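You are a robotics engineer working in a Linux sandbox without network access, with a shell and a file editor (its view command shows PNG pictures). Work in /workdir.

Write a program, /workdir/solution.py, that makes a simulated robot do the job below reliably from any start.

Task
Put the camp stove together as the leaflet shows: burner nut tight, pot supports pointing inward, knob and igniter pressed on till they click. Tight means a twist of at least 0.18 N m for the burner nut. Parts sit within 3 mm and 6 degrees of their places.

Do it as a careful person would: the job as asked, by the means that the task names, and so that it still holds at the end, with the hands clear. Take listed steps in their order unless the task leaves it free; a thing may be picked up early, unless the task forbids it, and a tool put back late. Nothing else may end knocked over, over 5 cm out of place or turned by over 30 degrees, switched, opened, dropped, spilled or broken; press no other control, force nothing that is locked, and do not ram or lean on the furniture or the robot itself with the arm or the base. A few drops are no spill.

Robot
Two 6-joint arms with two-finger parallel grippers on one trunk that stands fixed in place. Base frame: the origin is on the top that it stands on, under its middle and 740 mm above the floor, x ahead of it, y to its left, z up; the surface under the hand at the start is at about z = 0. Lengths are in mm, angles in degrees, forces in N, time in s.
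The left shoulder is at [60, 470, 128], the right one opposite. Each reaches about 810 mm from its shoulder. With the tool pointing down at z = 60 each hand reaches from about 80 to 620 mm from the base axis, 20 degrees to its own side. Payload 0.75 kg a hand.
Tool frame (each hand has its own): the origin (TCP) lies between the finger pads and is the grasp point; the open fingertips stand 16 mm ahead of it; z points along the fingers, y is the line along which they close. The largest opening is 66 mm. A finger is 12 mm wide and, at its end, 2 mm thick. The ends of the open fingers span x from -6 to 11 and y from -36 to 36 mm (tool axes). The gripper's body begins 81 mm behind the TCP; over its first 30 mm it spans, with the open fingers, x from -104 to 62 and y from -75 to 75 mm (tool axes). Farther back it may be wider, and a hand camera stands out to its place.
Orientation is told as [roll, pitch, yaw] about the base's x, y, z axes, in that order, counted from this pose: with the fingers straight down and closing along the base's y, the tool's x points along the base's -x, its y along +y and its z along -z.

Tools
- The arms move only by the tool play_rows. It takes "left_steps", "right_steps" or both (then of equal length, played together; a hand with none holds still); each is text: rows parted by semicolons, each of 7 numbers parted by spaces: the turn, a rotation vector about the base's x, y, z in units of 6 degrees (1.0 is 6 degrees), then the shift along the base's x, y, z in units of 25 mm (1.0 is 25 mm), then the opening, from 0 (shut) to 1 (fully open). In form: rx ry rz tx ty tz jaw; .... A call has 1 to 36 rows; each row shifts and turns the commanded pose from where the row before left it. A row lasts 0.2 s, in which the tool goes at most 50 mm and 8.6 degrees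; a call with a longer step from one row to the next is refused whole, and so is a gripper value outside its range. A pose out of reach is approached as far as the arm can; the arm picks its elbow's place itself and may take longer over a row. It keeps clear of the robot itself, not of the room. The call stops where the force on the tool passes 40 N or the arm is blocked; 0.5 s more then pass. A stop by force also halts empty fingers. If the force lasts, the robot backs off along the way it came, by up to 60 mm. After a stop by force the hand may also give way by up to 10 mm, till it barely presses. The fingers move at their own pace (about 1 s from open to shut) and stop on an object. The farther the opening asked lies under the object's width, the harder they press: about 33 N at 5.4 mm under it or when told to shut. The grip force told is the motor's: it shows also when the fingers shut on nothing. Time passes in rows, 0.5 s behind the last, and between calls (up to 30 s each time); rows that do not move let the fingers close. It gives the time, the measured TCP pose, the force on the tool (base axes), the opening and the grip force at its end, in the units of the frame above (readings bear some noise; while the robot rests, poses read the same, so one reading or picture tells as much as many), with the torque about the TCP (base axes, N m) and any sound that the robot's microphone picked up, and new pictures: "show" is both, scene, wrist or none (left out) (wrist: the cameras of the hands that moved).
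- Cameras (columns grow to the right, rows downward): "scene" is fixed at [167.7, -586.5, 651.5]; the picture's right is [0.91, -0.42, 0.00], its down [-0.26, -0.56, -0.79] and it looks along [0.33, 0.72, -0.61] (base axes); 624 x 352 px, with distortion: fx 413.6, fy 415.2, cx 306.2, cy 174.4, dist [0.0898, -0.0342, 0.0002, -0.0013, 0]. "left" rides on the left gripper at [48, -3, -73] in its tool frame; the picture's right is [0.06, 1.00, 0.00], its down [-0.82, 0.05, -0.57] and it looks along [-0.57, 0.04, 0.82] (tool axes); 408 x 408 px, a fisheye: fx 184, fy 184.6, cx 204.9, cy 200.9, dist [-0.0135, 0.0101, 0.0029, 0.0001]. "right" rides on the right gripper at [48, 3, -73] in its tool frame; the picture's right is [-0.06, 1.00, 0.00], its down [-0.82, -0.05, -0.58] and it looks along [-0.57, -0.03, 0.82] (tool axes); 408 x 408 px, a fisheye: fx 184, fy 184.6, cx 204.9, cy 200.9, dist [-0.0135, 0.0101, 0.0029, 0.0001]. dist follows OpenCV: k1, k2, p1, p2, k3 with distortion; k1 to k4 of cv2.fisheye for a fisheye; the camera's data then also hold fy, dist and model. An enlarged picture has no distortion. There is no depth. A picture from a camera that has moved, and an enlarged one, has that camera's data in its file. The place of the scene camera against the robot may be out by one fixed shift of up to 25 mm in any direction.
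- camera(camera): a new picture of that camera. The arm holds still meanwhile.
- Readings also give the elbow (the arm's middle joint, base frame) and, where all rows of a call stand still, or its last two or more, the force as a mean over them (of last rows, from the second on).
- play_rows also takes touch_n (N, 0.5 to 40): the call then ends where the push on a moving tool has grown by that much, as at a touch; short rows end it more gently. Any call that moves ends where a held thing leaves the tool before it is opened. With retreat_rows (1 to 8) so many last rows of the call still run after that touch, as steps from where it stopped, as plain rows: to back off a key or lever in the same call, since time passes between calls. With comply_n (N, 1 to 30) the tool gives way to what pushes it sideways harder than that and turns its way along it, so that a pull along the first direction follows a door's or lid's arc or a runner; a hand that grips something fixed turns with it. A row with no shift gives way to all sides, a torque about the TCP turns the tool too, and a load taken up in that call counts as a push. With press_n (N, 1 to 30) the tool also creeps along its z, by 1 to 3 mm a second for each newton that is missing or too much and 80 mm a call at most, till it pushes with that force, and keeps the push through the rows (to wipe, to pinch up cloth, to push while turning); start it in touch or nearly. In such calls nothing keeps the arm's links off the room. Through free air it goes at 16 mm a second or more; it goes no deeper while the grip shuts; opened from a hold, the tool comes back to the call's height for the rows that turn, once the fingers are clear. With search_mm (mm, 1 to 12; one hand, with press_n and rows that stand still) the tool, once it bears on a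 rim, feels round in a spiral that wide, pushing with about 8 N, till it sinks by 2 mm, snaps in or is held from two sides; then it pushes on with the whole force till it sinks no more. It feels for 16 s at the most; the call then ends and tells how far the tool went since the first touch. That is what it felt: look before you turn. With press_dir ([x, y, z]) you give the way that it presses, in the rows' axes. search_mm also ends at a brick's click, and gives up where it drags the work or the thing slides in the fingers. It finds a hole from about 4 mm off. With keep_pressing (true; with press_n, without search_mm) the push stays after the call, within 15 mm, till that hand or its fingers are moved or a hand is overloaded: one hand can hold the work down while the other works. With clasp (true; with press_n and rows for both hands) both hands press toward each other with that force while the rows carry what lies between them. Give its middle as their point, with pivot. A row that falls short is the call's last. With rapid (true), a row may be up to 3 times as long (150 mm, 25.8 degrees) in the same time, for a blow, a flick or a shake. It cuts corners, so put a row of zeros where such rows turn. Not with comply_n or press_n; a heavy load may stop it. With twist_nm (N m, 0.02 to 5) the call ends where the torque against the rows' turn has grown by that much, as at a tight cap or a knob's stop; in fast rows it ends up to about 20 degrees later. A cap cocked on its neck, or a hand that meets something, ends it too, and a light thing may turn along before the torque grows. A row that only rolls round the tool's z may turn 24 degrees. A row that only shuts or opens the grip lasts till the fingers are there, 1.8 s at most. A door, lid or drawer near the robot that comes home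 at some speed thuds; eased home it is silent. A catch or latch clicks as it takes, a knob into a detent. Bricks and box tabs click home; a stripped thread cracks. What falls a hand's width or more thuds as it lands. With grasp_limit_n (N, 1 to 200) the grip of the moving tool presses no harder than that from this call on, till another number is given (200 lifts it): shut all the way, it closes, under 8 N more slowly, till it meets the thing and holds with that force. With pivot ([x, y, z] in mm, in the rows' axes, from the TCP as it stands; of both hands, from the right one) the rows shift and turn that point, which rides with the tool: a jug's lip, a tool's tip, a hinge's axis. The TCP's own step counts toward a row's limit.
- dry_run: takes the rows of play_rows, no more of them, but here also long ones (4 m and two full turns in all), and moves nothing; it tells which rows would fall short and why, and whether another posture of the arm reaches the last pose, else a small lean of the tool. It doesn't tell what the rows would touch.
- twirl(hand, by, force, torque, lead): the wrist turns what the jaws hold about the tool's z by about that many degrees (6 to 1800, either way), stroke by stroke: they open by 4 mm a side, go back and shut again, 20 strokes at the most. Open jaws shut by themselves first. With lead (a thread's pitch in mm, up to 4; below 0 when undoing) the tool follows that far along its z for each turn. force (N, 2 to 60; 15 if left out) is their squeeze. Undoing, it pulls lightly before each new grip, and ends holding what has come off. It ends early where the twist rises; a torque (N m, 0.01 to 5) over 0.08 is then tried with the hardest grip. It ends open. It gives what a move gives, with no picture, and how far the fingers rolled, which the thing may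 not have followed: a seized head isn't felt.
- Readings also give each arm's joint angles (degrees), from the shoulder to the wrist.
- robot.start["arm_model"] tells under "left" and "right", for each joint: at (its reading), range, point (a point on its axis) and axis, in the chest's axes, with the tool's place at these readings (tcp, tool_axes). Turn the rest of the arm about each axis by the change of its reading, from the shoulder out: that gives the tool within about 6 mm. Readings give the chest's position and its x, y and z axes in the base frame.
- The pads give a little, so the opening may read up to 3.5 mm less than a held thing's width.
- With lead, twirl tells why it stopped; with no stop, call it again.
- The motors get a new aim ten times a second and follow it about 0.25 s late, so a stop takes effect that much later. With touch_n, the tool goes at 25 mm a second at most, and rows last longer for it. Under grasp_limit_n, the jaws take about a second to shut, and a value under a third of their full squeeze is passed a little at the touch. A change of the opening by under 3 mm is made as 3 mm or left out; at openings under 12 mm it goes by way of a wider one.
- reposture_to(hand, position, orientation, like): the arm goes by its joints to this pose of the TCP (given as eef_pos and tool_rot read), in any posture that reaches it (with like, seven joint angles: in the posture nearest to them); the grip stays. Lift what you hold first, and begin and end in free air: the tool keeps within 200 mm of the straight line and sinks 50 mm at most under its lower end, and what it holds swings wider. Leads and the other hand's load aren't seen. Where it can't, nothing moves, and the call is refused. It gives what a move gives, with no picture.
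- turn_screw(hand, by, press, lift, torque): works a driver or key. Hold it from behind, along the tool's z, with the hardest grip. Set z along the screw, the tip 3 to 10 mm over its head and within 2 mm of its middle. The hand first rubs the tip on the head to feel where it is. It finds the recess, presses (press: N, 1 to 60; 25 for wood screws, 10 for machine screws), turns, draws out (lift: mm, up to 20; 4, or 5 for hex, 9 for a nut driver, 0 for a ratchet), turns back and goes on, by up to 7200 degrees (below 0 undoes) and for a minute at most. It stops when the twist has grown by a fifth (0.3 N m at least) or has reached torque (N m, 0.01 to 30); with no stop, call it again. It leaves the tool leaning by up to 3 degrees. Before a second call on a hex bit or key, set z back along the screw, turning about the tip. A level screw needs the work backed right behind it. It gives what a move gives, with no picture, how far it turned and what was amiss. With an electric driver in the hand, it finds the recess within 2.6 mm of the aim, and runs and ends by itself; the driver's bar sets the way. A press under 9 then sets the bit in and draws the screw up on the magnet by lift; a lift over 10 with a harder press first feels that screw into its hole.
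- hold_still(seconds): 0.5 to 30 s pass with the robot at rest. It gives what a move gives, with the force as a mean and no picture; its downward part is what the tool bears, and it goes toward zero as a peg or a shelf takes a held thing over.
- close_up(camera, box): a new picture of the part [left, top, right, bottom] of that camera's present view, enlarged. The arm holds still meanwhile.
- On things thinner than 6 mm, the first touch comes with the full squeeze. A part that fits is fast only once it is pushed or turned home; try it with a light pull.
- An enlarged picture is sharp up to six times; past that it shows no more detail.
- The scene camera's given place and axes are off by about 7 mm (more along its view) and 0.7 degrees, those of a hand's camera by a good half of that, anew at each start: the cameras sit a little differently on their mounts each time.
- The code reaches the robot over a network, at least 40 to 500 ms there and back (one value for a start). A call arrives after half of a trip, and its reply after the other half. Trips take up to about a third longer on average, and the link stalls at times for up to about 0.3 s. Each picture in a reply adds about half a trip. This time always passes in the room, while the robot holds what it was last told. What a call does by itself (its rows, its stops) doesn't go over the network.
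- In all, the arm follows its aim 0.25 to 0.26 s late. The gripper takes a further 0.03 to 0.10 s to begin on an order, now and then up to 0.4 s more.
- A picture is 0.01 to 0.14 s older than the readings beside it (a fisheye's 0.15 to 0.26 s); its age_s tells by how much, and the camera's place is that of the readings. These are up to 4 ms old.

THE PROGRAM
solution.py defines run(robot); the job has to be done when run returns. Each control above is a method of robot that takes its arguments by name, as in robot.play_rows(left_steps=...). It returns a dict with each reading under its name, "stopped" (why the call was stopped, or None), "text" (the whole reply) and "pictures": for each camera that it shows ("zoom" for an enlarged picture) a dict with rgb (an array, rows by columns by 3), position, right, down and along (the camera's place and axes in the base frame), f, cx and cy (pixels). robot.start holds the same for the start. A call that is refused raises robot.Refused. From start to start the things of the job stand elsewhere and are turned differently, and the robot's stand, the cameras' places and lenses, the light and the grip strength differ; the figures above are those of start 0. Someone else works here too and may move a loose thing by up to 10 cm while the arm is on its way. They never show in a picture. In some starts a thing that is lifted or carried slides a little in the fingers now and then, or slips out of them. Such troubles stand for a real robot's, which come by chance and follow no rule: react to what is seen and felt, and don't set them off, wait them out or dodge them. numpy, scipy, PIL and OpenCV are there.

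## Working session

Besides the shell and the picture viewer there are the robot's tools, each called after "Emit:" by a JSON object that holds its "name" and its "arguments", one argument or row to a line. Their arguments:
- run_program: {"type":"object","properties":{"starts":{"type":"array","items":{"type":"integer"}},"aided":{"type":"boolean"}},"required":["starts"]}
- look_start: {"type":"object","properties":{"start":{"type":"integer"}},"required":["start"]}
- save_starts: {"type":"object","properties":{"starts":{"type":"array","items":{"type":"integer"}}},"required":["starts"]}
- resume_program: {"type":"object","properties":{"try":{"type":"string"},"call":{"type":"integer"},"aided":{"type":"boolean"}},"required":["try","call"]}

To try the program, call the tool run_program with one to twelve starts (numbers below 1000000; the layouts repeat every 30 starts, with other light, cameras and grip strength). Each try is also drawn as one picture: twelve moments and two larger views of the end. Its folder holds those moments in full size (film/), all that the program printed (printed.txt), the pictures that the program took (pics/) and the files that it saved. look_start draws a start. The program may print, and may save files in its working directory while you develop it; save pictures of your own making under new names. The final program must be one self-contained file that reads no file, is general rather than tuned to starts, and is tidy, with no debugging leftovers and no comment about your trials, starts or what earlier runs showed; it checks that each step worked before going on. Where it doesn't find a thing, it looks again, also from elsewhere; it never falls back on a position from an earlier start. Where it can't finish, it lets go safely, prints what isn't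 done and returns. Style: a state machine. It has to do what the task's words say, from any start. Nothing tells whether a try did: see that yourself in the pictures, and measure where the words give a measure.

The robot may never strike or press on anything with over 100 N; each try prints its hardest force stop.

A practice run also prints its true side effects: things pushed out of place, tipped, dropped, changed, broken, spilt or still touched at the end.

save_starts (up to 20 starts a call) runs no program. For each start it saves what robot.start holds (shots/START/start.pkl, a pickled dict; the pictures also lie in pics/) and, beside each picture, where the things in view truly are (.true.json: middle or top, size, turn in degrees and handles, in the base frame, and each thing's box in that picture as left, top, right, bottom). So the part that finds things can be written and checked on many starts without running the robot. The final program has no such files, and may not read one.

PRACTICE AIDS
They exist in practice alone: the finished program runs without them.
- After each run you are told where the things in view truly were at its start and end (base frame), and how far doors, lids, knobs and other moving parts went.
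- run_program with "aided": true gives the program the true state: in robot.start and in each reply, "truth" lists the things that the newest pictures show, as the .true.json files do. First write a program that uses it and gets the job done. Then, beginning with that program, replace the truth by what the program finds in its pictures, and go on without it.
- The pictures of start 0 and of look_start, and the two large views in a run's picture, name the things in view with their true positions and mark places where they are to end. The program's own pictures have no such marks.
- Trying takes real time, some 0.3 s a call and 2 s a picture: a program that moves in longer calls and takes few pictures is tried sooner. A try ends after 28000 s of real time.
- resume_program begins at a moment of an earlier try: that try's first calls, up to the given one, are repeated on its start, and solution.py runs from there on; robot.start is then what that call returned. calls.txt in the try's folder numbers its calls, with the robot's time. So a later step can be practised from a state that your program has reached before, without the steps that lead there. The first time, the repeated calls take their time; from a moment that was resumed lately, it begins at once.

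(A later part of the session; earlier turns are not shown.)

```bash
cd /workdir && cat src/40_arm.py
```

```text
# -------------------------------------------------------------------- arms

# How far each joint's command must lead before friction lets the joint move.
STICTION = np.array([0.08, 0.60, 0.27, 0.11, 0.13, 0.09])
STIFFNESS = np.radians([43e3, 265e3, 227e3, 10e3, 37e3, 10.4e3])   # N mm for a degree of lead
FINGERTIPS = shift(TIP_X, 0, TIP_Z)


class Link:
    """The way to the robot; it keeps the newest readings."""

    def __init__(self, robot):
        self.robot = robot
        self.readings = dict(robot.start)

    def call(self, control, **arguments):
        try:
            reply = getattr(self.robot, control)(**arguments)
        except self.robot.Refused as refusal:
            raise Trouble(f"{control} was refused: {refusal}") from refusal
        self.readings.update(reply)
        return reply


class Arm:
    """One arm. Its poses are true ones: the readings, put right by what its camera has seen."""

    def __init__(self, link, side):
        self.link, self.side = link, side
        start = link.robot.start
        self.shoulder = np.add(start["arm_model"][side]["point"][1], start["chest position"])
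        self.sign = np.sign(self.shoulder[1])
        self.lens = start["pictures"][side]
        self.told_mount = inverse(self._read_pose()) @ camera_pose(self.lens)
        self.fingers_mount = self.mount = self.told_mount
        self.offsets = np.zeros(6)
        self.aim = self.joints
        self.jaw = OPENING
        self.wood = np.array([195.0, 175.0, 146.0], np.float32)
        self.balance(self.lens)

    def _read_pose(self):
        pose = shift(*self.link.readings[self.side + "_eef_pos"])
        pose[:3, :3] = Rotation.from_euler("xyz", self.link.readings[self.side + "_tool_rot"], degrees=True).as_matrix()
        return pose @ about_y(180)

    @property
    def joints(self):
        return backward(self.shoulder, self._read_pose())

    @property
    def width(self):
        return self.link.readings[self.side + "_width"]

    @property
    def pose(self):
        return self.pose_at(self.joints)

    def pose_at(self, joints):
        return forward(self.shoulder, joints + self.offsets)

    def joints_for(self, pose):
        return backward(self.shoulder, pose) - self.offsets

    def slack(self, pose):
        """How far the joint nearest to its limit is from it at this pose; below 0 it is out of reach."""
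        joints = self.joints_for(pose)
        return min((joints - JOINT_LOW).min(), (JOINT_HIGH - joints).min())

    def azimuth(self, point):
        return bearing(np.asarray(point)[:2] - self.shoulder[:2])

    # Moving

    def _rows(self, aims):
        """The rows that take the command through these joint angles, cut to the allowed size."""
        rows, last = [], self.aim
        for aim in aims:
            a, b = forward(self.shoulder, last), forward(self.shoulder, aim)
            pieces = 1 + int(max(length(to_vector(b @ inverse(a))[:3]) / 8.0, length(origin(b) - origin(a)) / 45))
            for k in range(1, pieces + 1):
                b = forward(self.shoulder, last + (aim - last) * k / pieces)
                numbers = np.r_[to_vector(b @ inverse(a))[:3] / 6, (origin(b) - origin(a)) / 25, self.jaw / OPENING]
                rows.append(" ".join(f"{number:.4f}" for number in numbers))
                a = b
            last = aim
        return rows

    def command(self, aims, **options):
        """Plays commanded joint angles and gives the reply."""
        rows = self._rows(aims)
        self.aim = np.array(aims[-1])
        for first in range(0, len(rows), 36):
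            reply = self.link.call("play_rows", **{self.side + "_steps": ";".join(rows[first:first + 36])}, **options)
            if reply["stopped"] or "out of reach" in reply["text"]:
                self.aim = self.joints
                break
        return reply

    def follow(self, path, rest=1, touching=False, **options):
        """Moves through joint angles, each joint's command leading by its friction."""
        before = self.joints
        lead = np.clip(self.aim - before, -STICTION, STICTION)
        aims, last = [], before
        for k, joints in enumerate(path):
            ahead = path[min(k + 1, len(path) - 1)] - last
            lead = np.where(np.abs(ahead) > 0.04, np.sign(ahead) * STICTION, lead)
            aims.append(joints + lead)
            last = joints
        reply = self.command(aims + aims[-1:] * rest, **options)
        if not touching:
            if reply["stopped"] or "out of reach" in reply["text"]:
                raise Trouble(f"the {self.side} arm was held up ({reply['stopped'] or 'out of reach'})")
            now = self.joints
            moved = (now - before) * np.sign(lead) > 0.12
            self.aim = now + np.where(moved, np.sign(lead) * STICTION, np.clip(self.aim - now, -STICTION, STICTION))
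        return reply

    def line(self, start, end, step):
        """Joint angles along the straight way between two poses, easing in and out."""
        turn, move = to_vector(end @ inverse(start))[:3], origin(end) - origin(start)
        count = 1 + int(1.3 * max(length(move) / step, length(turn) / 6))
        share = np.arange(1, count + 1) / count
        share = 0.4 * share + 0.6 * share ** 2 * (3 - 2 * share)
        return [self.joints_for(shift(*origin(start) + s * move) @ from_vector(np.r_[s * turn, 0, 0, 0])
                                @ shift(*-origin(start)) @ start) for s in share]

    def swing(self, start, end):
        """Joint angles along the joints' own straight way between two poses."""
        first, last = self.joints_for(start), self.joints_for(end)
        count = 1 + int(max(np.abs(last - first).max() / 7, length(origin(end) - origin(start)) / 32))
        return [first + (last - first) * k / count for k in range(1, count + 1)]

    def glide(self, pose, step=15.0, **options):
        return self.follow(self.line(self.pose, pose, step), **options)

    def settle(self, pose, point=FINGERTIPS, across=0.6, height=1.2, tries=4):
        """Corrects the hand till a point of it is where it would be at the pose; tells if it is."""
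        for attempt in range(tries + 1):
            miss = origin(self.pose @ point) - origin(pose @ point)
            if length(miss[:2]) < across and abs(miss[2]) < height:
                return True
            if attempt < tries:
                self.follow([self.joints_for(pose)], rest=2)
        return False

    def rates(self, joints, point):
        """How far a point of the tool goes along x, y and z for a degree of each joint."""
        places = np.array([origin(self.pose_at(joints + nudge) @ point) for nudge in 1e-3 * np.eye(6)])
        return (places - origin(self.pose_at(joints) @ point)).T / 1e-3

    def strain(self, joints, point, force):
        """The lead that makes the joints push straight down with this force at a point of the tool."""
        return -force * np.degrees(self.rates(joints, point)[2]) / STIFFNESS

    def trim(self, point, place, across, tries=4):
        """Brings a point of the tool over a place with the joints that move most finely."""
        fine = np.array([0.5, 0, 0, 0.5, 1, 0])
        for _ in range(tries):
            miss = (place - origin(self.pose @ point))[:2]
            if length(miss) < across:
                break
            self.follow([self.joints + fine * (np.linalg.pinv(self.rates(self.joints, point)[:2] * fine) @ miss)], rest=2)

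    def press(self, pose, point, force, rows=6):
        """Moves toward the pose while a downward push at a point of the tool grows to this force."""
        first, last = self.joints, self.joints_for(pose)
        strain = self.strain(last, point, force)
        lead = strain + STICTION * np.clip(strain / STICTION * 3, -1, 1)
        start = self.aim
        return self.command([start + (last + lead - start) * min(1, k / rows) for k in range(1, rows + 3)])

    def relax(self):
        self.command([self.joints] * 2)

    def set_jaw(self, width):
        self.jaw = float(np.clip(width, 0, OPENING))
        self.command([self.aim] * 2)

    # Seeing

    def balance(self, picture):
        wood = wood_colour(picture["rgb"])
        if wood is not None:
            self.wood = wood

    def look(self):
        picture = self.link.call("camera", camera=self.side)["pictures"][self.side]
        self.balance(picture)
        return View(picture, self)

    def look_at(self, points, margin=0.0):
        """An enlarged picture that takes in these points and a margin round them."""
        local = carry(inverse(self.pose @ self.mount), np.atleast_2d(points))
        pixels = lens_pixels(self.lens, local)
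        extra = self.lens["f"] * np.arctan(margin / length(local))[:, None]
        low, high = (pixels - extra).min(0), (pixels + extra).max(0)
        middle, half = (low + high) / 2, np.maximum((high - low) / 2, 22)
        low, high = np.clip(middle - half, 45, 320), np.clip(middle + half, 88, 363)
        box = [int(v) for v in np.r_[low, high]]
        return View(self.link.call("close_up", camera=self.side, box=box)["pictures"]["zoom"], self)

    def find_fingers(self):
        """Finds where the camera really sits, from how the open fingers show in it."""
        edges = carry_edges(inverse(FINGERTIPS), finger_edges(self.width))
        view = self.look_at(carry(self.pose @ FINGERTIPS, edges[:, :3]), 12)
        expected = view.tool @ FINGERTIPS
        match = view.match(expected, lambda eye: edges, (14, 12, 14), (0.3, 0.3, 0.3, 8, 8, 8))
        if match is None or match.share < 0.6:
            return False
        self.fingers_mount = self.mount = FINGERTIPS @ inverse(match.pose) @ view.camera
        return True


class Calibration:
    """Works out the arms' joint offsets from the poses in which their cameras saw the stove."""
    DOUBT = np.r_[[1.8] * 6, [0.25] * 3, 0.7, 0.7, 0.3]
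    LOOSENESS = np.diag(np.square([0.15, 0.15, 0.15, 0.7, 0.7, 0.7]))

    def __init__(self, arms):
        self.arms = arms
        self.errors = np.zeros((len(arms), 12))
        self.places = []      # x, y and yaw of the stove, one for each spell in which it stood still
        self.sightings = []

    def _mount(self, index, errors):
        return FINGERTIPS @ from_vector(errors[6:]) @ inverse(FINGERTIPS) @ self.arms[index].fingers_mount

    def new_spell(self, pose):
        self.places.append(np.r_[origin(pose)[:2], bearing(pose[:3, 0])])

    def add(self, view, match):
        """Takes in a sighting of the stove and gives how far it is from the best fit."""
        whiten = np.linalg.inv(np.linalg.cholesky(match.spread + self.LOOSENESS))
        self.sightings.append((self.arms.index(view.arm), view.joints, inverse(match.pose) @ view.camera,
                               whiten, len(self.places) - 1))
        size = self.errors.size

        def misfits(x):
            errors, places = x[:size].reshape(self.errors.shape), x[size:].reshape(-1, 3)
            mounts = [self._mount(index, row) for index, row in enumerate(errors)]
            parts = [(errors / self.DOUBT).ravel()]
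            for index, joints, camera_in_stove, weight, spell in self.sightings:
                camera = forward(self.arms[index].shoulder, joints + errors[index, :6]) @ mounts[index]
                parts.append(weight @ to_vector(camera_in_stove @ inverse(camera) @ standing(*places[spell])))
            return np.concatenate(parts)

        fit = least_squares(misfits, np.r_[self.errors.ravel(), np.ravel(self.places)], loss="soft_l1",
                            f_scale=2.0, xtol=1e-5, ftol=1e-4)
        self.errors, self.places = fit.x[:size].reshape(self.errors.shape), list(fit.x[size:].reshape(-1, 3))
        for index, arm in enumerate(self.arms):
            arm.offsets, arm.mount = self.errors[index, :6], self._mount(index, self.errors[index])
        return length(fit.fun[-6:])
```

```bash
cd /workdir && for f in dev/e1.py dev/e3.py dev/e4.py dev/e5.py dev/e6.py dev/hooks.py build.py; do echo "#### $f"; cat $f; done
```

```text
#### dev/e1.py
def stove_pose(t): return standing(*t['centre'][:2],t['yaw'])@shift(0,23,0)
NAMES={'brass air collar':COLLAR,'wind guard':GUARD,'copper burner head':HEAD,'flame disc':DISC,'burner nut':NUT,'red gas knob':KNOB,'push igniter':IGNITER}
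def park(a): return shift(280,430*a.sign,230)@pointing_down(a.azimuth([280,430*a.sign]))
def go(a,pose,rest=3): a.follow(a.swing(a.pose,pose),rest=rest)
def see_stove(a,stove,reach,yaws,doubt,blockers=()):
    pts=carry(stove,stove_edges(np.array([0,0,300.]))[:,:3]); v=a.look_at(pts,reach[0]*.6)
    return v,v.match(stove,stove_edges,reach,doubt,yaws,blockers)
def setup(robot):
    link=Link(robot); arms=[Arm(link,'left'),Arm(link,'right')]
    for a in arms:
        go(a,park(a)); say('fingers',a.find_fingers(),to_vector(a.mount@inverse(a.told_mount)),origin(a.mount)-origin(a.told_mount))
    cal=Calibration(arms); stove=stove_pose(robot.truth['camp stove base']); cal.new_spell(stove)
    for a in arms:
        az=a.azimuth(origin(stove)); r=min(length((origin(stove)-a.shoulder)[:2]),530)
        for k,(dr,da,z,yaw,tilt) in enumerate(((-20,0,170,0,0),(-150,0,150,0,20),(-20,-3,150,110,0),(-20,3,150,-110,0))):
            go(a,shift(*a.shoulder[:2])@about_z(az+da)@shift(r+dr,0,z)@pointing_down(yaw,tilt))
            v,m=see_stove(a,stove,(28,28,16) if k==0 else (14,14,8),(-6,-3,0,3,6) if k==0 else (-3,0,3),(4,4,5,20,20,12))
            res=cal.add(v,m); stove=standing(*cal.places[-1])
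            say(a.side,'share %.2f %d'%(m.share,m.found),'res %.1f'%res,cal.errors[arms.index(a)],cal.places[-1])
        go(a,park(a),0)
    return link,arms,cal,stove
#### dev/e3.py
def rd(a): r=a.link.readings; return 'F',np.array(r[a.side+'_force']),'T',np.array(r[a.side+'_wrist_torque']),'w',r[a.side+'_width'],r[a.side+'_grasp_force']
def tr(robot,name):
    t=robot.truth[name]; return name,t['centre'],t['yaw'],t['tilt']
def see_part(a,part,p,reach,doubt,margin=8):
    v=a.look_at(carry(p,[0,0,part.height*.6]),part.radius+margin+reach[0])
    return v,v.match(p,lambda eye:turned_edges(part,eye),reach,doubt,blockers=())
def pick(robot,a,part,p,x=3.0,tilt=0):
    yaw=a.azimuth(origin(p))
    def grasp(p): return shift(*origin(p))@shift(z=part.height-part.bite)@pointing_down(yaw,tilt)@shift(-x,0,-TIP_Z)
    a.jaw=min(66,2*part.radius+16)
    go(a,shift(z=130)@grasp(p),0); a.glide(shift(z=60)@grasp(p),rest=3)
    v,m=see_part(a,part,p,(14,14,6),(.5,.5,.01,10,10,5)); p=standing(*origin(m.pose)[:2],0,origin(m.pose)[2]); say(part.name,'hover %.2f'%m.share,origin(p))
    a.glide(shift(z=part.bite+7)@grasp(p),rest=3)
    v,m=see_part(a,part,p,(4,4,3),(.5,.5,.01,4,4,3)); p=standing(*origin(m.pose)[:2],0,origin(m.pose)[2]); say(part.name,'pre %.2f'%m.share,origin(p))
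    if m.share<.5: a.glide(shift(z=125-origin(a.pose)[2])@a.pose,rest=3); a.look(); return None
    a.glide(grasp(p),step=5,rest=2); say(' at',origin(a.pose)-origin(grasp(p))); ok=a.settle(grasp(p),across=.8 if part is NUT else 1.5); say(' settled',ok,origin(a.pose)-origin(grasp(p)))
    a.set_jaw(0); say(' shut',*rd(a)); held=inverse(a.pose)@p
    a.glide(shift(z=125-origin(a.pose)[2])@a.pose,rest=3); say(' lifted',*rd(a))
    v,m=see_part(a,part,a.pose@held,(4,4,4),(3,3,.01,4,4,4)); h=inverse(v.tool)@m.pose
    say(' in hand %.2f'%m.share,origin(h),'exp',origin(held),'axis',h[:3,2]); return h
def near_stove(a,stove,part,held,fitted):
    pts=carry(stove,stove_edges(np.array([0,0,300.]))[:,:3]); v=a.look_at(pts,0)
    bl=[(stove@shift(z=q.seat),q.radius+1,0,q.height+1) for q in fitted]
    if held is not None: bl.append((v.tool@held,part.radius+1,-1,part.height+1))
    m=v.match(stove,stove_edges,(6,6,5),(2,2,3,6,6,6),(0,),bl); return v,m
def place(robot,a,part,held,stove,fitted,target=np.eye(4),top=POST_TOP):
    yaw=a.azimuth(origin(stove)); ref=pointing_down(yaw)
    def tool(st,z):
        P=st@target@shift(z=z); T=P@inverse(held)
        best=min(np.arange(-180,180,1.),key=lambda k:length(to_vector(P@about_z(k)@inverse(held)@inverse(ref))[:3]))
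        return P@about_z(best)@inverse(held)
    go(a,tool(stove,POST_TOP+25),3)
    v,m=near_stove(a,stove,part,held,fitted); stove=m.pose; say(' stove %.2f %d'%(m.share,m.found),origin(stove),to_vector(stove)[:2],lean(stove))
    a.glide(tool(stove,top+4),step=8,rest=3)
    for k in range(4):
        v,m=near_stove(a,stove,part,held,fitted); stove=m.pose
        e=inverse(stove@target)@a.pose@held; say(' near %.2f %d'%(m.share,m.found),origin(e),'lean %.1f'%lean(e),'stove',origin(stove),'lean %.1f'%lean(stove))
        if length(origin(e)[:2])<.8: break
        a.settle(tool(stove,top+4),held,across=.6,height=2.5)
    z1=max(top-8,part.seat)
    a.glide(tool(stove,z1),step=2.5,rest=2,touching=True); e=inverse(stove@target)@a.pose@held; say(' entered',origin(e),*rd(a))
    if z1>part.seat:
        a.follow(a.line(tool(stove,z1),tool(stove,part.seat-1),5),rest=2,touching=True); e=inverse(stove@target)@a.pose@held; say(' down',origin(e),*rd(a))
    return stove,tool
def let_go(robot,a,part,stove,fitted,target=np.eye(4)):
    a.relax(); a.set_jaw(2*part.radius+12)
    a.glide(shift(z=125-origin(a.pose)[2])@a.pose,rest=3)
    v,m=near_stove(a,stove,part,None,fitted+[part]); stove=m.pose
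    v,m=see_part(a,part,stove@target@shift(z=part.seat),(3,3,8),(2,2,.01,3,3,8)); e=inverse(stove@target)@m.pose; say(' seated %.2f'%m.share,origin(e),'lean %.1f'%lean(e),'stove',origin(stove))
    return stove

def fetch(robot,a,name,off):
    part=NAMES[name]
    while True:
        held=pick(robot,a,part,standing(*(robot.truth[name]['centre']+off)[:2]),x=0 if part is NUT else 3)
        if held is not None: return held
def roll(a,to,rate=20,**o):
    n=1+int(abs(to-a.aim[5])/rate); d=(to-a.aim[5])/n; z=forward(a.shoulder,a.aim)[:3,2]
    row=' '.join('%.4f'%x for x in np.r_[z*d/6,0,0,0,a.jaw/66]); rest='0 0 0 0 0 0 %.4f'%(a.jaw/66)
    r=a.link.call('play_rows',**{a.side+'_steps':';'.join([row]*n+[rest]*2)},**o); a.aim=a.aim.copy(); a.aim[5]=to
    if r['stopped']: a.aim=a.joints
    return r
#### dev/e4.py
def move_base(robot,a,stove,d,lift):
    yaw=bearing(stove[:3,0]); yaw=min((yaw,yaw+180),key=lambda y:abs(wrap(y-a.azimuth(origin(stove)))))
    def g(st): return shift(*origin(st))@shift(z=60)@pointing_down(yaw)@shift(-3,0,-TIP_Z)
    a.jaw=34; go(a,shift(z=60)@g(stove),3); v,m=near_stove(a,stove,None,None,[]); stove=m.pose; say('stove',m.share,origin(stove))
    a.glide(g(stove),step=8,rest=2); a.settle(g(stove)); a.set_jaw(0); say('shut',*rd(a)); P=a.pose; held=inverse(P)@stove
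    if lift:
        for z in (10,20,30):
            a.follow(a.line(shift(z=z-10)@P,shift(z=z)@P,4),rest=3,touching=True); v,m=near_stove(a,a.pose@held,None,None,[])
            say('lift',z,origin(a.pose)-origin(P),*rd(a),m.share,origin(m.pose),to_vector(m.pose)[:2],tr(robot,'camp stove base'))
    z=30*lift; Q=shift(*d)@P@about_z(-35)
    a.follow(a.line(shift(z=z)@P,shift(z=z)@Q,10),rest=3,touching=True); a.look(); say('moved',origin(a.pose)-origin(Q),*rd(a),tr(robot,'camp stove base'))
    if lift: a.follow(a.line(shift(z=z)@Q,Q,4),rest=3,touching=True); a.look(); say('down',origin(a.pose)-origin(Q),*rd(a),tr(robot,'camp stove base'))
    stove=a.pose@held; a.set_jaw(34); a.aim=a.joints; a.glide(shift(z=60)@a.pose,rest=3)
    v,m=see_stove(a,stove,(12,12,6),(-9,-6,-3,0,3,6,9),(3,3,10,10,10,6)); say('after',m.share,origin(m.pose),origin(stove),tr(robot,'camp stove base'))
    return m.pose
def run(robot):
    link,arms,cal,stove=setup(robot)
    off=np.r_[origin(stove)[:2]-origin(stove_pose(robot.truth['camp stove base']))[:2],0]
    fitted=[]; a=arms[0]
    if robot.truth['slotted wooden block']['centre'][1]>-250:
        stove=move_base(robot,a,stove,(-45,20,0),0); stove=move_base(robot,a,stove,(-35,10,0),1); go(a,park(a)); return
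    for name,part in list(NAMES.items())[:5]:
        held=fetch(robot,a,name,off)
        stove,tool=place(robot,a,part,held,stove,fitted)
        if part is NUT:
            for k in range(12):
                r=roll(a,150,16,twist_nm=.08); a.look(); say('stroke',a.joints[5].round(),origin(inverse(stove)@a.pose),*rd(a),*tr(robot,name),*tr(robot,'camp stove base'))
                stop=r['stopped']; a.set_jaw(36)
                if k==0: a.aim=a.joints
                roll(a,-150,22)
                v,m=near_stove(a,stove,None,None,fitted+[NUT]); stove=m.pose
                v,m=see_part(a,part,stove@shift(z=79),(3,3,5),(2,2,.01,3,3,8)); e=inverse(stove)@m.pose; say(' nut %.2f'%m.share,origin(e),'tcp',origin(inverse(stove)@a.pose))
                T=shift(*origin(stove))@shift(z=origin(e)[2]+12-9+16)@pointing_down(bearing(-a.pose[:3,0])); a.settle(T,np.eye(4),.7,1.5)
                a.set_jaw(0)
                if stop: break
            for press in (0,15):
                a.aim=a.aim+backward(a.shoulder,shift(z=-press)@forward(a.shoulder,a.aim))-backward(a.shoulder,forward(a.shoulder,a.aim)); a0=a.aim
                if press: a.link.call('play_rows',**{a.side+'_steps':'0 0 0 0 0 -0.2 0;'*3+'0 0 0 0 0 0 0'})
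                for k in range(9):
                    roll(a,a.aim[5]+5,3); a.look(); say('tight',press,a.aim[5].round(1),a.joints[5].round(1),*rd(a),robot.truth[name]['yaw'],robot.truth['camp stove base']['yaw'])
                    if abs(link.readings[a.side+'_wrist_torque'][2])>.4: break
            for k in range(9):
                roll(a,a.aim[5]-4,3); a.look(); say('undo',a.aim[5].round(1),a.joints[5].round(1),*rd(a),robot.truth[name]['yaw'],robot.truth['camp stove base']['yaw'])
        stove=let_go(robot,a,part,stove,fitted); fitted.append(part); say(*tr(robot,name),*tr(robot,'camp stove base'))
    go(a,park(a))
#### dev/e5.py
def scene_zoom(link,P,half):
    p=link.robot.start['pictures']['scene']; u=lens_pixels(p,carry(inverse(camera_pose(p)),P)); 
    link.call('close_up',camera='scene',box=[int(max(0,u[0]-half*1.77)),int(max(0,u[1]-half)),int(min(624,u[0]+half*1.77)),int(min(352,u[1]+half))])
def nut(robot,a,stove,fitted):
    name='burner nut'; part=NUT; link=a.link
    for k in range(12):
        r=roll(a,150,18,twist_nm=.08); a.look(); say('stroke',a.joints[5].round(),origin(inverse(stove)@a.pose),*rd(a),*tr(robot,name)[1:],*tr(robot,'camp stove base')[1:])
        stop=r['stopped']; a.set_jaw(36); roll(a,-150,22)
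        v,m=near_stove(a,stove,None,None,fitted+[NUT]); stove=m.pose
        v,m=see_part(a,part,stove@shift(z=78),(3,3,5),(2,2,.01,3,3,8)); e=inverse(stove)@m.pose; say(' nut %.2f'%m.share,origin(e),'tcp',origin(inverse(stove)@a.pose))
        T=shift(*origin(stove))@shift(z=origin(e)[2]+12-10+16)@pointing_down(bearing(-a.pose[:3,0])); say(' settle',a.settle(T,np.eye(4),.9,1.5),origin(inverse(stove)@a.pose))
        a.set_jaw(0)
        if stop or origin(e)[2]<75: break
    a.press(a.pose,shift(z=10),15); say('pressed',origin(inverse(stove)@a.pose),*rd(a))
    for k in range(26):
        roll(a,a.aim[5]+6,3); a.look(); say('tight %.1f lag %.2f'%(a.aim[5],a.aim[5]-a.joints[5]),origin(inverse(stove)@a.pose),*rd(a),robot.truth[name]['yaw'],robot.truth['camp stove base']['yaw'])
        if abs(link.readings[a.side+'_wrist_torque'][2])>.6: break
    for k in range(10):
        roll(a,a.aim[5]-4,3); a.look(); say('undo %.1f lag %.2f'%(a.aim[5],a.aim[5]-a.joints[5]),*rd(a),robot.truth[name]['yaw'],robot.truth['camp stove base']['yaw'])
    return stove
def support_pics(robot,a,off):
    link=a.link; a.look()
    t=min([t for t in robot.truth_list if t['name']=='pot support'],key=lambda t:abs(wrap(t['yaw']+180-a.azimuth(t['centre'])))+t['centre'][0]*.01)
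    S=shift(*off)@standing(*t['centre'][:2],t['yaw'],80)
    G=S@shift(10,0,-14)@pointing_down(180)@shift(-3,0,-TIP_Z)
    a.jaw=30; go(a,shift(z=60)@G,3); a.look_at(origin(S),50); a.glide(shift(z=22)@G,rest=3); a.look_at(origin(S),40); a.glide(G,step=6,rest=2); a.settle(G); a.set_jaw(0); say('shut',*rd(a)); a.look_at(origin(S),40)
    held=inverse(a.pose)@S; a.glide(shift(z=90)@a.pose,step=6,rest=3,touching=True); say('lifted',*rd(a)); a.look_at(carry(a.pose@held,[0,0,-30]),45)
    eye=np.array(robot.start['pictures']['scene']['position'])
    P=np.array([330,-190,160.]); b=bearing(P-eye)
    for yaw in (b-90,b):
        go(a,shift(*P)@pointing_down(yaw),4); scene_zoom(link,P-[0,0,35],35); scene_zoom(link,P+[0,0,70],85); say('pic',a.pose)
    return held
def run(robot):
    link,arms,cal,stove=setup(robot)
    off=np.r_[origin(stove)[:2]-origin(stove_pose(robot.truth['camp stove base']))[:2],0]
    fitted=[]; a=arms[0]
    if robot.truth['slotted wooden block']['centre'][1]==-272:
      for name,part in list(NAMES.items())[:5]:
        held=fetch(robot,a,name,off)
        stove,tool=place(robot,a,part,held,stove,fitted)
        if part is NUT: a.press(a.pose,held,2); stove=nut(robot,a,stove,fitted)
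        else: a.press(tool(stove,part.seat),held,3); say(' pressed',origin(inverse(stove)@a.pose@held),*rd(a))
        stove=let_go(robot,a,part,stove,fitted); fitted.append(part); say(*tr(robot,name),*tr(robot,'camp stove base'))
      go(a,park(a))
    a=arms[1]; held=support_pics(robot,a,off)
    for k in range(4):
        L=stove@SOCKETS[k]@shift(-10,0,74+8); T=L@inverse(held)
        if a.slack(T)>0: go(a,shift(z=20)@T,0); a.glide(T,rest=3); a.look_at(carry(a.pose@held,[0,0,-40]),45); near_stove(a,stove,None,None,fitted); a.glide(shift(z=20)@T,rest=0)
#### dev/e6.py
def see_support(a,S,reach,doubt,yaws=(0,),lo=0):
    v=a.look_at(carry(S,[[7,0,lo],[10,0,74],[-30,0,74]]),6+reach[0])
    return v,v.match(S,lambda eye:(lambda e:e[e[:,2]>=lo])(support_edges(eye)),reach,doubt,yaws,())
def get_support(robot,a,t,off):
    S=shift(*off)@standing(*t['centre'][:2],t['yaw'],6)@shift(10,0,0)
    def G(S): return standing(*origin(S)[:2],bearing(S[:3,0]),origin(S)[2])@shift(0,0,74-16)@pointing_down(180)@shift(-TIP_X,0,-TIP_Z)
    a.jaw=24; go(a,shift(z=70)@G(S),0); a.glide(shift(z=24)@G(S),rest=3)
    v,m=see_support(a,S,(10,10,5),(.5,.5,3,8,8,4),(-4,0,4),21); say('support %.2f'%m.share,to_vector(inverse(S)@m.pose)); S=m.pose
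    a.glide(G(S),step=6,rest=2); a.settle(G(S),across=.8); a.set_jaw(0); held=inverse(a.pose)@S
    a.glide(shift(z=20)@a.pose,step=3,rest=0,touching=True); a.glide(shift(z=145-origin(a.pose)[2])@a.pose,rest=3)
    v,m=see_support(a,a.pose@held,(2,2,2),(.7,2,.7,2,1,2)); h=inverse(v.tool)@m.pose; say('in hand %.2f'%m.share,to_vector(inverse(held)@h),origin(h),*rd(a)); return h
def measure(a,stove,held,k):
    bl=[(a.pose@held@shift(x,0,0),4,0,74) for x in (-4,0,4)]
    v=a.look_at(carry(stove,stove_edges(np.array([0,0,300.]))[:,:3])); m=v.match(stove,stove_edges,(3,3,3),(2,2,3,6,6,6),(0,),bl); stove=m.pose; sh=m.share
    v=a.look_at(np.vstack([carry(a.pose@held,[[7,0,0],[10,0,74],[-20,0,74]]),carry(stove@SOCKETS[k],[[14,0,0]])]),4)
    n=v.match(v.tool@held,support_edges,(1,1,1),(.5,1,.5,1,.5,1),(0,),()); held=inverse(v.tool)@n.pose
    sock=np.vstack([edge_rectangle(12,7,(14,10),WHITER),edge_rectangle(7.35,2.8,(8,5),-np.array(WHITER))])
    q=v.match(stove@SOCKETS[k],lambda eye:sock,(1,1,1),(.1,.1,.3,1,1,.3),(0,),bl)
    return stove,held,q.pose,(sh,n.share,q.share,to_vector(inverse(stove@SOCKETS[k])@q.pose)[3:])
def sink(a,held,depth):
    d=np.zeros(6); d[1]=-depth/a.rates(a.joints,held)[2,1]+STICTION[1]; q=a.joints
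    a.command([q+d*k/4 for k in (0,1,2,3,4,4,4)])
def run(robot):
    link,arms,cal,stove=setup(robot)
    off=np.r_[origin(stove)[:2]-origin(stove_pose(robot.truth['camp stove base']))[:2],0]
    a=arms[1]; a.look(); sup=[t for t in robot.truth_list if t['name']=='pot support']
    sup.sort(key=lambda t:abs(wrap(t['yaw']+180-a.azimuth(t['centre']))))
    ks=sorted(range(4),key=lambda k:length((origin(stove@SOCKETS[k])-a.shoulder)[:2]))
    for t,k,offs in zip(sup,ks,([(0,0),(0,.3),(0,-.3),(0,.6),(0,-.6),(0,1),(0,-1),(0,1.6),(0,0)],[(0,0),(.4,0),(-.4,0),(.8,0),(-.8,0),(1.4,0),(-1.4,0),(0,0),(0,0)])):
        held=get_support(robot,a,t,off); K=stove@SOCKETS[k]
        go(a,K@shift(z=60)@inverse(held),0); a.glide(K@shift(z=8)@inverse(held),rest=3); stove,held,K,info=measure(a,stove,held,k); say('first',*info)
        for dx,dy in offs:
            a.glide(K@shift(dx,dy,2.5)@inverse(held),step=3,rest=2,touching=True); a.settle(K@shift(dx,dy,2.5)@inverse(held),held,1.5,1.0)
            for i in range(3):
                r=a.rates(a.joints,held)[:,1]; goal=carry(K,(dx,dy,0)); goal=goal+r/r[2]*(origin(a.pose@held)[2]-goal[2])
                n0=len(robot.log); a.trim(held,goal,.15); n1=len(robot.log); a.relax(); stove,held,K,info=measure(a,stove,held,k)
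                P=a.pose@held; e=to_vector(inverse(K)@shift(*(-r/r[2]*(origin(P)[2]-origin(K)[2])))@P)
                say('  aim',(dx,dy),'trims',n1-n0,'lands',e,'h %.1f'%(origin(P)[2]-origin(K)[2]),'%.2f %.2f %.2f'%info[:3],info[3],origin(held))
                if length(e[3:5]-(dx,dy))<.2: break
            sink(a,held,origin(P)[2]-origin(K)[2]+5); e=to_vector(inverse(K)@a.pose@held); say('SINK',(dx,dy),e,*rd(a))
        if e[5]<-2:
            a.follow(a.line(a.pose,K@shift(z=-17)@inverse(held),3),touching=True); say('down',to_vector(inverse(K)@a.pose@held),*rd(a))
            a.press(K@shift(z=-19)@inverse(held),held,6); say('press',to_vector(inverse(K)@a.pose@held),*rd(a))
        else:
            a.relax(); r=link.call('play_rows',right_steps=';'.join(['0 0 0 0 0 0 0']*3),press_n=8,search_mm=2); say('search',to_vector(inverse(K)@a.pose@held),*rd(a)); a.aim=a.joints
        a.relax(); a.set_jaw(20); a.glide(shift(z=60)@a.pose,rest=2); a.look(); say([(t['centre'],t['yaw'],t['tilt']) for t in robot.truth_list if t['name']=='pot support'],tr(robot,'camp stove base'))
    go(a,park(a)); a=arms[0]; name='red gas knob'; part=KNOB
    held=fetch(robot,a,name,off); tg=shift(*STEM[:2]); stove,tool=place(robot,a,dataclasses.replace(KNOB,seat=27),held,stove,[],tg,34)
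    for f in (3,8,13,18,23,28):
        a.press(tool(stove,origin(inverse(stove)@a.pose@held)[2]-1),held,f); a.look(); say('press',f,to_vector(inverse(stove@tg)@a.pose@held),*rd(a),tr(robot,name))
    let_go(robot,a,part,stove,[],tg); say(tr(robot,name)); go(a,park(a))
import dataclasses
#### dev/hooks.py


# ---- dev hooks
import pickle as _pickle, os as _os, time as _time, traceback as _tb
np.set_printoptions(precision=2, suppress=True, linewidth=170)
DBG = {'n': 0, 'draw': _os.environ.get('DRAW'), 'robot': None}
class Recorder:
    def __init__(s, robot):
        s._r = robot; s.start = robot.start; s.Refused = robot.Refused; s.log = []; s.truth = {}; s.t = 0
        s._see(robot.start)
    def _see(s, r):
        if r.get('truth'): s.truth_list = r['truth']
        for t in r.get('truth') or []: s.truth[t['name']] = t
        s.t = r.get('time_s', s.t)
    def __getattr__(s, name):
        def f(**k):
            try: r = getattr(s._r, name)(**k)
            except s.Refused as e:
                s.log.append((name, k, ('refused', str(e)))); raise
            s._see(r); q = dict(r)
            q['pictures'] = {c: dict(p, rgb=cv2.imencode('.png', p['rgb'])[1]) for c, p in (r.get('pictures') or {}).items()} if not _os.environ.get('REPLAY') else {}
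            s.log.append((name, k, q))
            extra = [l for l in r['text'].split('\n') if not l.startswith(('left_', 'right_', 'chest', 'time_s', 'stops so far')) and 'joints allow' not in l] if name not in ('camera', 'close_up') else []
            if extra or r['stopped']: say('   <%s>' % name, r['stopped'], ' | '.join(extra)[:400])
            return r
        return f
def say(*a):
    r = DBG['robot']; print('[%d %.0fs]' % (len(r.log), r.t) if r else '', *a)
_match = View.match
def _dmatch(self, expected, edges_from, reach, doubt, yaws=(0,), blockers=None):
    m = _match(self, expected, edges_from, reach, doubt, yaws, blockers)
    DBG['last'] = (self, expected, edges_from, reach, doubt, yaws, blockers, m)
    if DBG['draw']:
        im = cv2.resize(self.picture['rgb'], None, fx=2, fy=2, interpolation=cv2.INTER_CUBIC)
        for pose, col in ((expected, (0, 0, 255)), (m.pose if m else None, (255, 0, 255))):
            if pose is None: continue
            e = edges_from(self.eye_in(pose))
            if blockers is not None: e = e[self.shows(pose, e[:, :3], blockers)]
            for u in self.pixels(pose, e[:, :3]):
                if np.abs(u).max() < 3000: cv2.circle(im, tuple(int(round(x)) for x in (u + .5) * 2 - .5), 1 if col[0] == 0 else 2, col, -1)
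        n = len(DBG['robot'].log) if DBG['robot'] else 0
        cv2.putText(im, '%d %s' % (n, '%.2f %d' % (m.share, m.found) if m else 'none'), (8, 36), 0, 1.1, (255, 255, 0), 2)
        _os.makedirs(DBG['draw'], exist_ok=True); DBG['n'] += 1
        cv2.imwrite('%s/%04d_%03d.jpg' % (DBG['draw'], n, DBG['n']), im[..., ::-1])
    return m
View.match = _dmatch
_run = run
def run(robot):
    rec = DBG['robot'] = Recorder(robot); t0 = _time.process_time()
    try: _run(rec)
    except Exception:
        if _os.environ.get('REPLAY'): raise
        print(_tb.format_exc())
    finally:
        print('cpu %.0f s' % (_time.process_time() - t0))
        if not _os.environ.get('REPLAY'): _pickle.dump(dict(start=robot.start, log=rec.log), open('log.pkl', 'wb'))
#### build.py
import sys,glob
# build.py final | build.py dev [extra files]
parts=[open(f).read() for f in sorted(glob.glob('src/*.py'))]
if sys.argv[1]=='dev': parts+=[open(f).read() for f in sys.argv[2:]]+[open('dev/hooks.py').read()]
open('solution.py','w').write(''.join(parts).rstrip()+'\n')
compile(open('solution.py').read(),'solution.py','exec')
```

```bash
cd /workdir && cat replay.py lay.py maps.py calls.py mont.py; ls runs shots shots/0 shots/0/pics; python3 lay.py 0; python3 maps.py
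```

```text
import sys,os,pickle,cv2,importlib.util,shutil
# replay.py RUNDIR [own] : replays the recorded replies through solution.py (own: the run's own copy); overlays go to t/dbg
class End(BaseException): pass
class Fake:
    class Refused(Exception): pass
    def __init__(s,run):
        d=pickle.load(open(run+'/log.pkl','rb')); s.start=d['start']; s.log=d['log']; s.i=0
    def __getattr__(s,name):
        def f(**k):
            if s.i>=len(s.log) or s.log[s.i][0]!=name: raise End('%d: wanted %s'%(s.i,name))
            r=s.log[s.i][2]; s.i+=1
            if isinstance(r,tuple): raise s.Refused(r[1])
            r=dict(r); r['pictures']={c:dict(p,rgb=cv2.imdecode(p['rgb'],1)) for c,p in r['pictures'].items()}; return r
        return f
def load(path='solution.py'):
    spec=importlib.util.spec_from_file_location('sol',path); m=importlib.util.module_from_spec(spec); sys.modules['sol']=m; spec.loader.exec_module(m); return m
if __name__=='__main__':
    os.environ['REPLAY']='1'; os.environ['DRAW']='t/dbg'; shutil.rmtree('t/dbg',ignore_errors=True)
    m=load(sys.argv[1]+'/solution.py' if len(sys.argv)>2 else 'solution.py')
    try: m.run(Fake(sys.argv[1]))
    except End as e: print('END',e)
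import json,sys,pickle,glob
for s in map(int,sys.argv[1:]):
    seen={}
    for c in ('scene','left','right'):
        for t in json.load(open(f'shots/{s}/pics/000_{c}.true.json'))['things']:
            seen[(t['name'],tuple(t['centre']))]=t
    st=pickle.load(open(f'shots/{s}/start.pkl','rb'))
    print('start',s,st['left_eef_pos'],st['right_eef_pos'],st['chest position'],st['pictures']['scene']['position'], st['pictures']['scene']['along'])
    for k,t in sorted(seen.items()):
        print('   %-22s'%t['name'],t['centre'],t['size'],t['yaw'],t['tilt'],t['foot_top_z'])
import json,sys,numpy as np,cv2
def things(s):
    seen={}
    for c in ('scene','left','right'):
        for t in json.load(open(f'shots/{s}/pics/000_{c}.true.json'))['things']: seen[(t['name'],tuple(t['centre']))]=t
    return list(seen.values())
COL={'brass air collar':(0,200,220),'burner nut':(0,140,160),'copper burner head':(40,100,220),'flame disc':(60,60,60),'red gas knob':(0,0,220),'wind guard':(170,170,170),'push igniter':(200,0,200)}
def P(x,y): return (int((520-y)*.4),int((800-x)*.4))
def rect(im,c,sx,sy,yaw,col,th=1):
    a=np.radians(yaw); R=np.array([[np.cos(a),-np.sin(a)],[np.sin(a),np.cos(a)]])
    cv2.polylines(im,[np.array([P(*(np.array(c[:2])+R@[i*sx/2,j*sy/2])) for i,j in ((1,1),(1,-1),(-1,-1),(-1,1))])],True,col,th)
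if __name__=='__main__':
    ims=[]
    for s in range(15):
        im=np.full((320,416,3),255,np.uint8)
        for sy in (470,-470): cv2.circle(im,P(60,sy),int(560*.4),(255,200,150),1)
        cv2.circle(im,P(0,0),12,(0,0,0),-1)
        for t in things(s):
            n,c,y=t['name'],t['centre'],t['yaw']
            if n=='camp stove base':
                d=np.array([np.cos(np.radians(y+90)),np.sin(np.radians(y+90))]); p=np.array(c[:2])+23*d
                cv2.circle(im,P(*p),32,(0,140,0),1); cv2.circle(im,P(*p),2,(0,140,0),-1); rect(im,p-95*d,104,62,y,(0,140,0))
                print(s,'post',p.round(),'L %.0f R %.0f'%(np.hypot(*(p-[60,470])),np.hypot(*(p-[60,-470]))),'tab dir %.0f'%((y-90+180)%360-180),len(things(s)))
            elif n=='push igniter':
                cv2.circle(im,P(*c[:2]),4,COL[n],-1); cv2.line(im,P(*c[:2]),P(c[0]+40*np.cos(np.radians(y-90)),c[1]+40*np.sin(np.radians(y-90))),(0,128,255),2)
            elif n in COL: cv2.circle(im,P(*c[:2]),int(t['size'][0]*.2+.5),COL[n],-1)
            else: rect(im,c,t['size'][0],t['size'][1],y,(100,60,0))
        cv2.putText(im,str(s),(5,20),0,.7,(0,0,0),2); cv2.rectangle(im,(0,0),(415,319),(0,0,0)); ims.append(im)
    ims.append(ims[0]*0+255)
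    cv2.imwrite('t/m.png',np.vstack([np.hstack(ims[i:i+4]) for i in range(0,16,4)]))
import pickle,sys
d=pickle.load(open(sys.argv[1]+'/log.pkl','rb'))
for i in range(int(sys.argv[2])-1,int(sys.argv[3])):
    n,k,r=d['log'][i]; side=k.get('hand') or k.get('camera') or ('left' if 'left_steps' in k else 'right')
    print(i+1,n,{a:(str(b)[:60]) for a,b in k.items()})
    if not isinstance(r,tuple): print('    ',' | '.join(l for l in r['text'].split('\n') if not l.startswith(('chest','right' if side=='left' else 'left',side+'_elbow'))))
import sys
from PIL import Image, ImageDraw
def mont(files,out,cols=2,scale=1.0,label=True):
    ims=[Image.open(f).convert('RGB') for f in files]
    ims=[i.resize((int(i.width*scale),int(i.height*scale)),Image.LANCZOS) for i in ims]
    w=max(i.width for i in ims);h=max(i.height for i in ims)
    rows=(len(ims)+cols-1)//cols
    M=Image.new('RGB',(w*cols,h*rows))
    for k,i in enumerate(ims):
        if label: ImageDraw.Draw(i).text((2,2),files[k].split('/')[-1],fill=(255,255,0))
        M.paste(i,((k%cols)*w,(k//cols)*h))
    M.save(out)
if __name__=='__main__':
    mont(sys.argv[4:],sys.argv[1],int(sys.argv[2]),float(sys.argv[3]))
runs:
001_start0
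003_start0
004_start11
004_start6
004_start9
005_start10
005_start11
006_start11
006_start6
007_start11
008_start11
008_start9
009_start11
009_start9
010_start10

shots:
0
1
10
11
12
13
14
2
3
4
5
6
7
8
9

shots/0:
pics
start.pkl

shots/0/pics:
000_left.json
000_left.png
000_left.true.json
000_right.json
000_right.png
000_right.true.json
000_scene.json
000_scene.png
000_scene.true.json
start 0 [296.7, 191.9, 258.7] [268.1, -106.6, 274.2] [0.1, -0.0, 128.1] [ 167.7 -586.5  651.5] [ 0.3293  0.7168 -0.6146]
   brass air collar       [229.0, 30.0, 9.0] [24.0, 23.0, 18.0] 9.0 0 [0.0, 18.0]
   burner nut             [534.0, 325.0, 6.0] [26.0, 25.0, 12.0] 3.0 0 [0.0, 12.0]
   camp stove base        [452.0, 102.0, 43.0] [160.0, 206.0, 85.0] -121.0 0 [0.0, 85.0]
   copper burner head     [503.0, -64.0, 12.0] [38.0, 36.0, 23.0] -4.0 0 [0.0, 23.0]
   flame disc             [203.0, 301.0, 5.0] [46.0, 44.0, 9.0] -80.0 0 [0.0, 9.0]
   pot support            [359.0, -166.0, 43.0] [40.0, 5.0, 74.0] 93.0 0 [6.0, 80.0]
   pot support            [363.0, -234.0, 43.0] [40.0, 5.0, 74.0] -87.0 0 [6.0, 80.0]
   pot support            [424.0, -162.0, 43.0] [40.0, 5.0, 74.0] 93.0 0 [6.0, 80.0]
   pot support            [428.0, -230.0, 43.0] [40.0, 5.0, 74.0] -87.0 0 [6.0, 80.0]
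   push igniter           [302.0, -147.0, 10.0] [20.0, 20.0, 33.0] 57.0 90 [-3.0, 23.0]
   red gas knob           [480.0, 349.0, 10.0] [30.0, 30.0, 19.0] 175.0 0 [0.0, 19.0]
   slotted wooden block   [426.0, -196.0, 10.0] [150.0, 180.0, 20.0] -87.0 0 [0.0, 20.0]
   wind guard             [295.0, 286.0, 7.0] [58.0, 58.0, 13.0] -124.0 0 [0.0, 13.0]
0 post [472.  90.] L 560 R 695 tab dir 149 13
1 post [348. -93.] L 633 R 474 tab dir 8 14
2 post [181.  39.] L 447 R 523 tab dir -75 14
3 post [186.  88.] L 402 R 572 tab dir 4 14
4 post [198. 138.] L 359 R 624 tab dir -62 14
5 post [ 430. -100.] L 680 R 523 tab dir -180 14
6 post [343. -22.] L 567 R 530 tab dir -179 14
7 post [329. -96.] L 626 R 461 tab dir 176 13
8 post [ 380. -131.] L 681 R 466 tab dir 93 14
9 post [314. -11.] L 544 R 525 tab dir -174 14
10 post [301. -56.] L 579 R 479 tab dir 177 14
11 post [330.   0.] L 542 R 542 tab dir -180 14
12 post [432. -77.] L 661 R 541 tab dir 89 14
13 post [458. -15.] L 627 R 605 tab dir 108 14
14 post [232. 102.] L 406 R 597 tab dir -163 14
```

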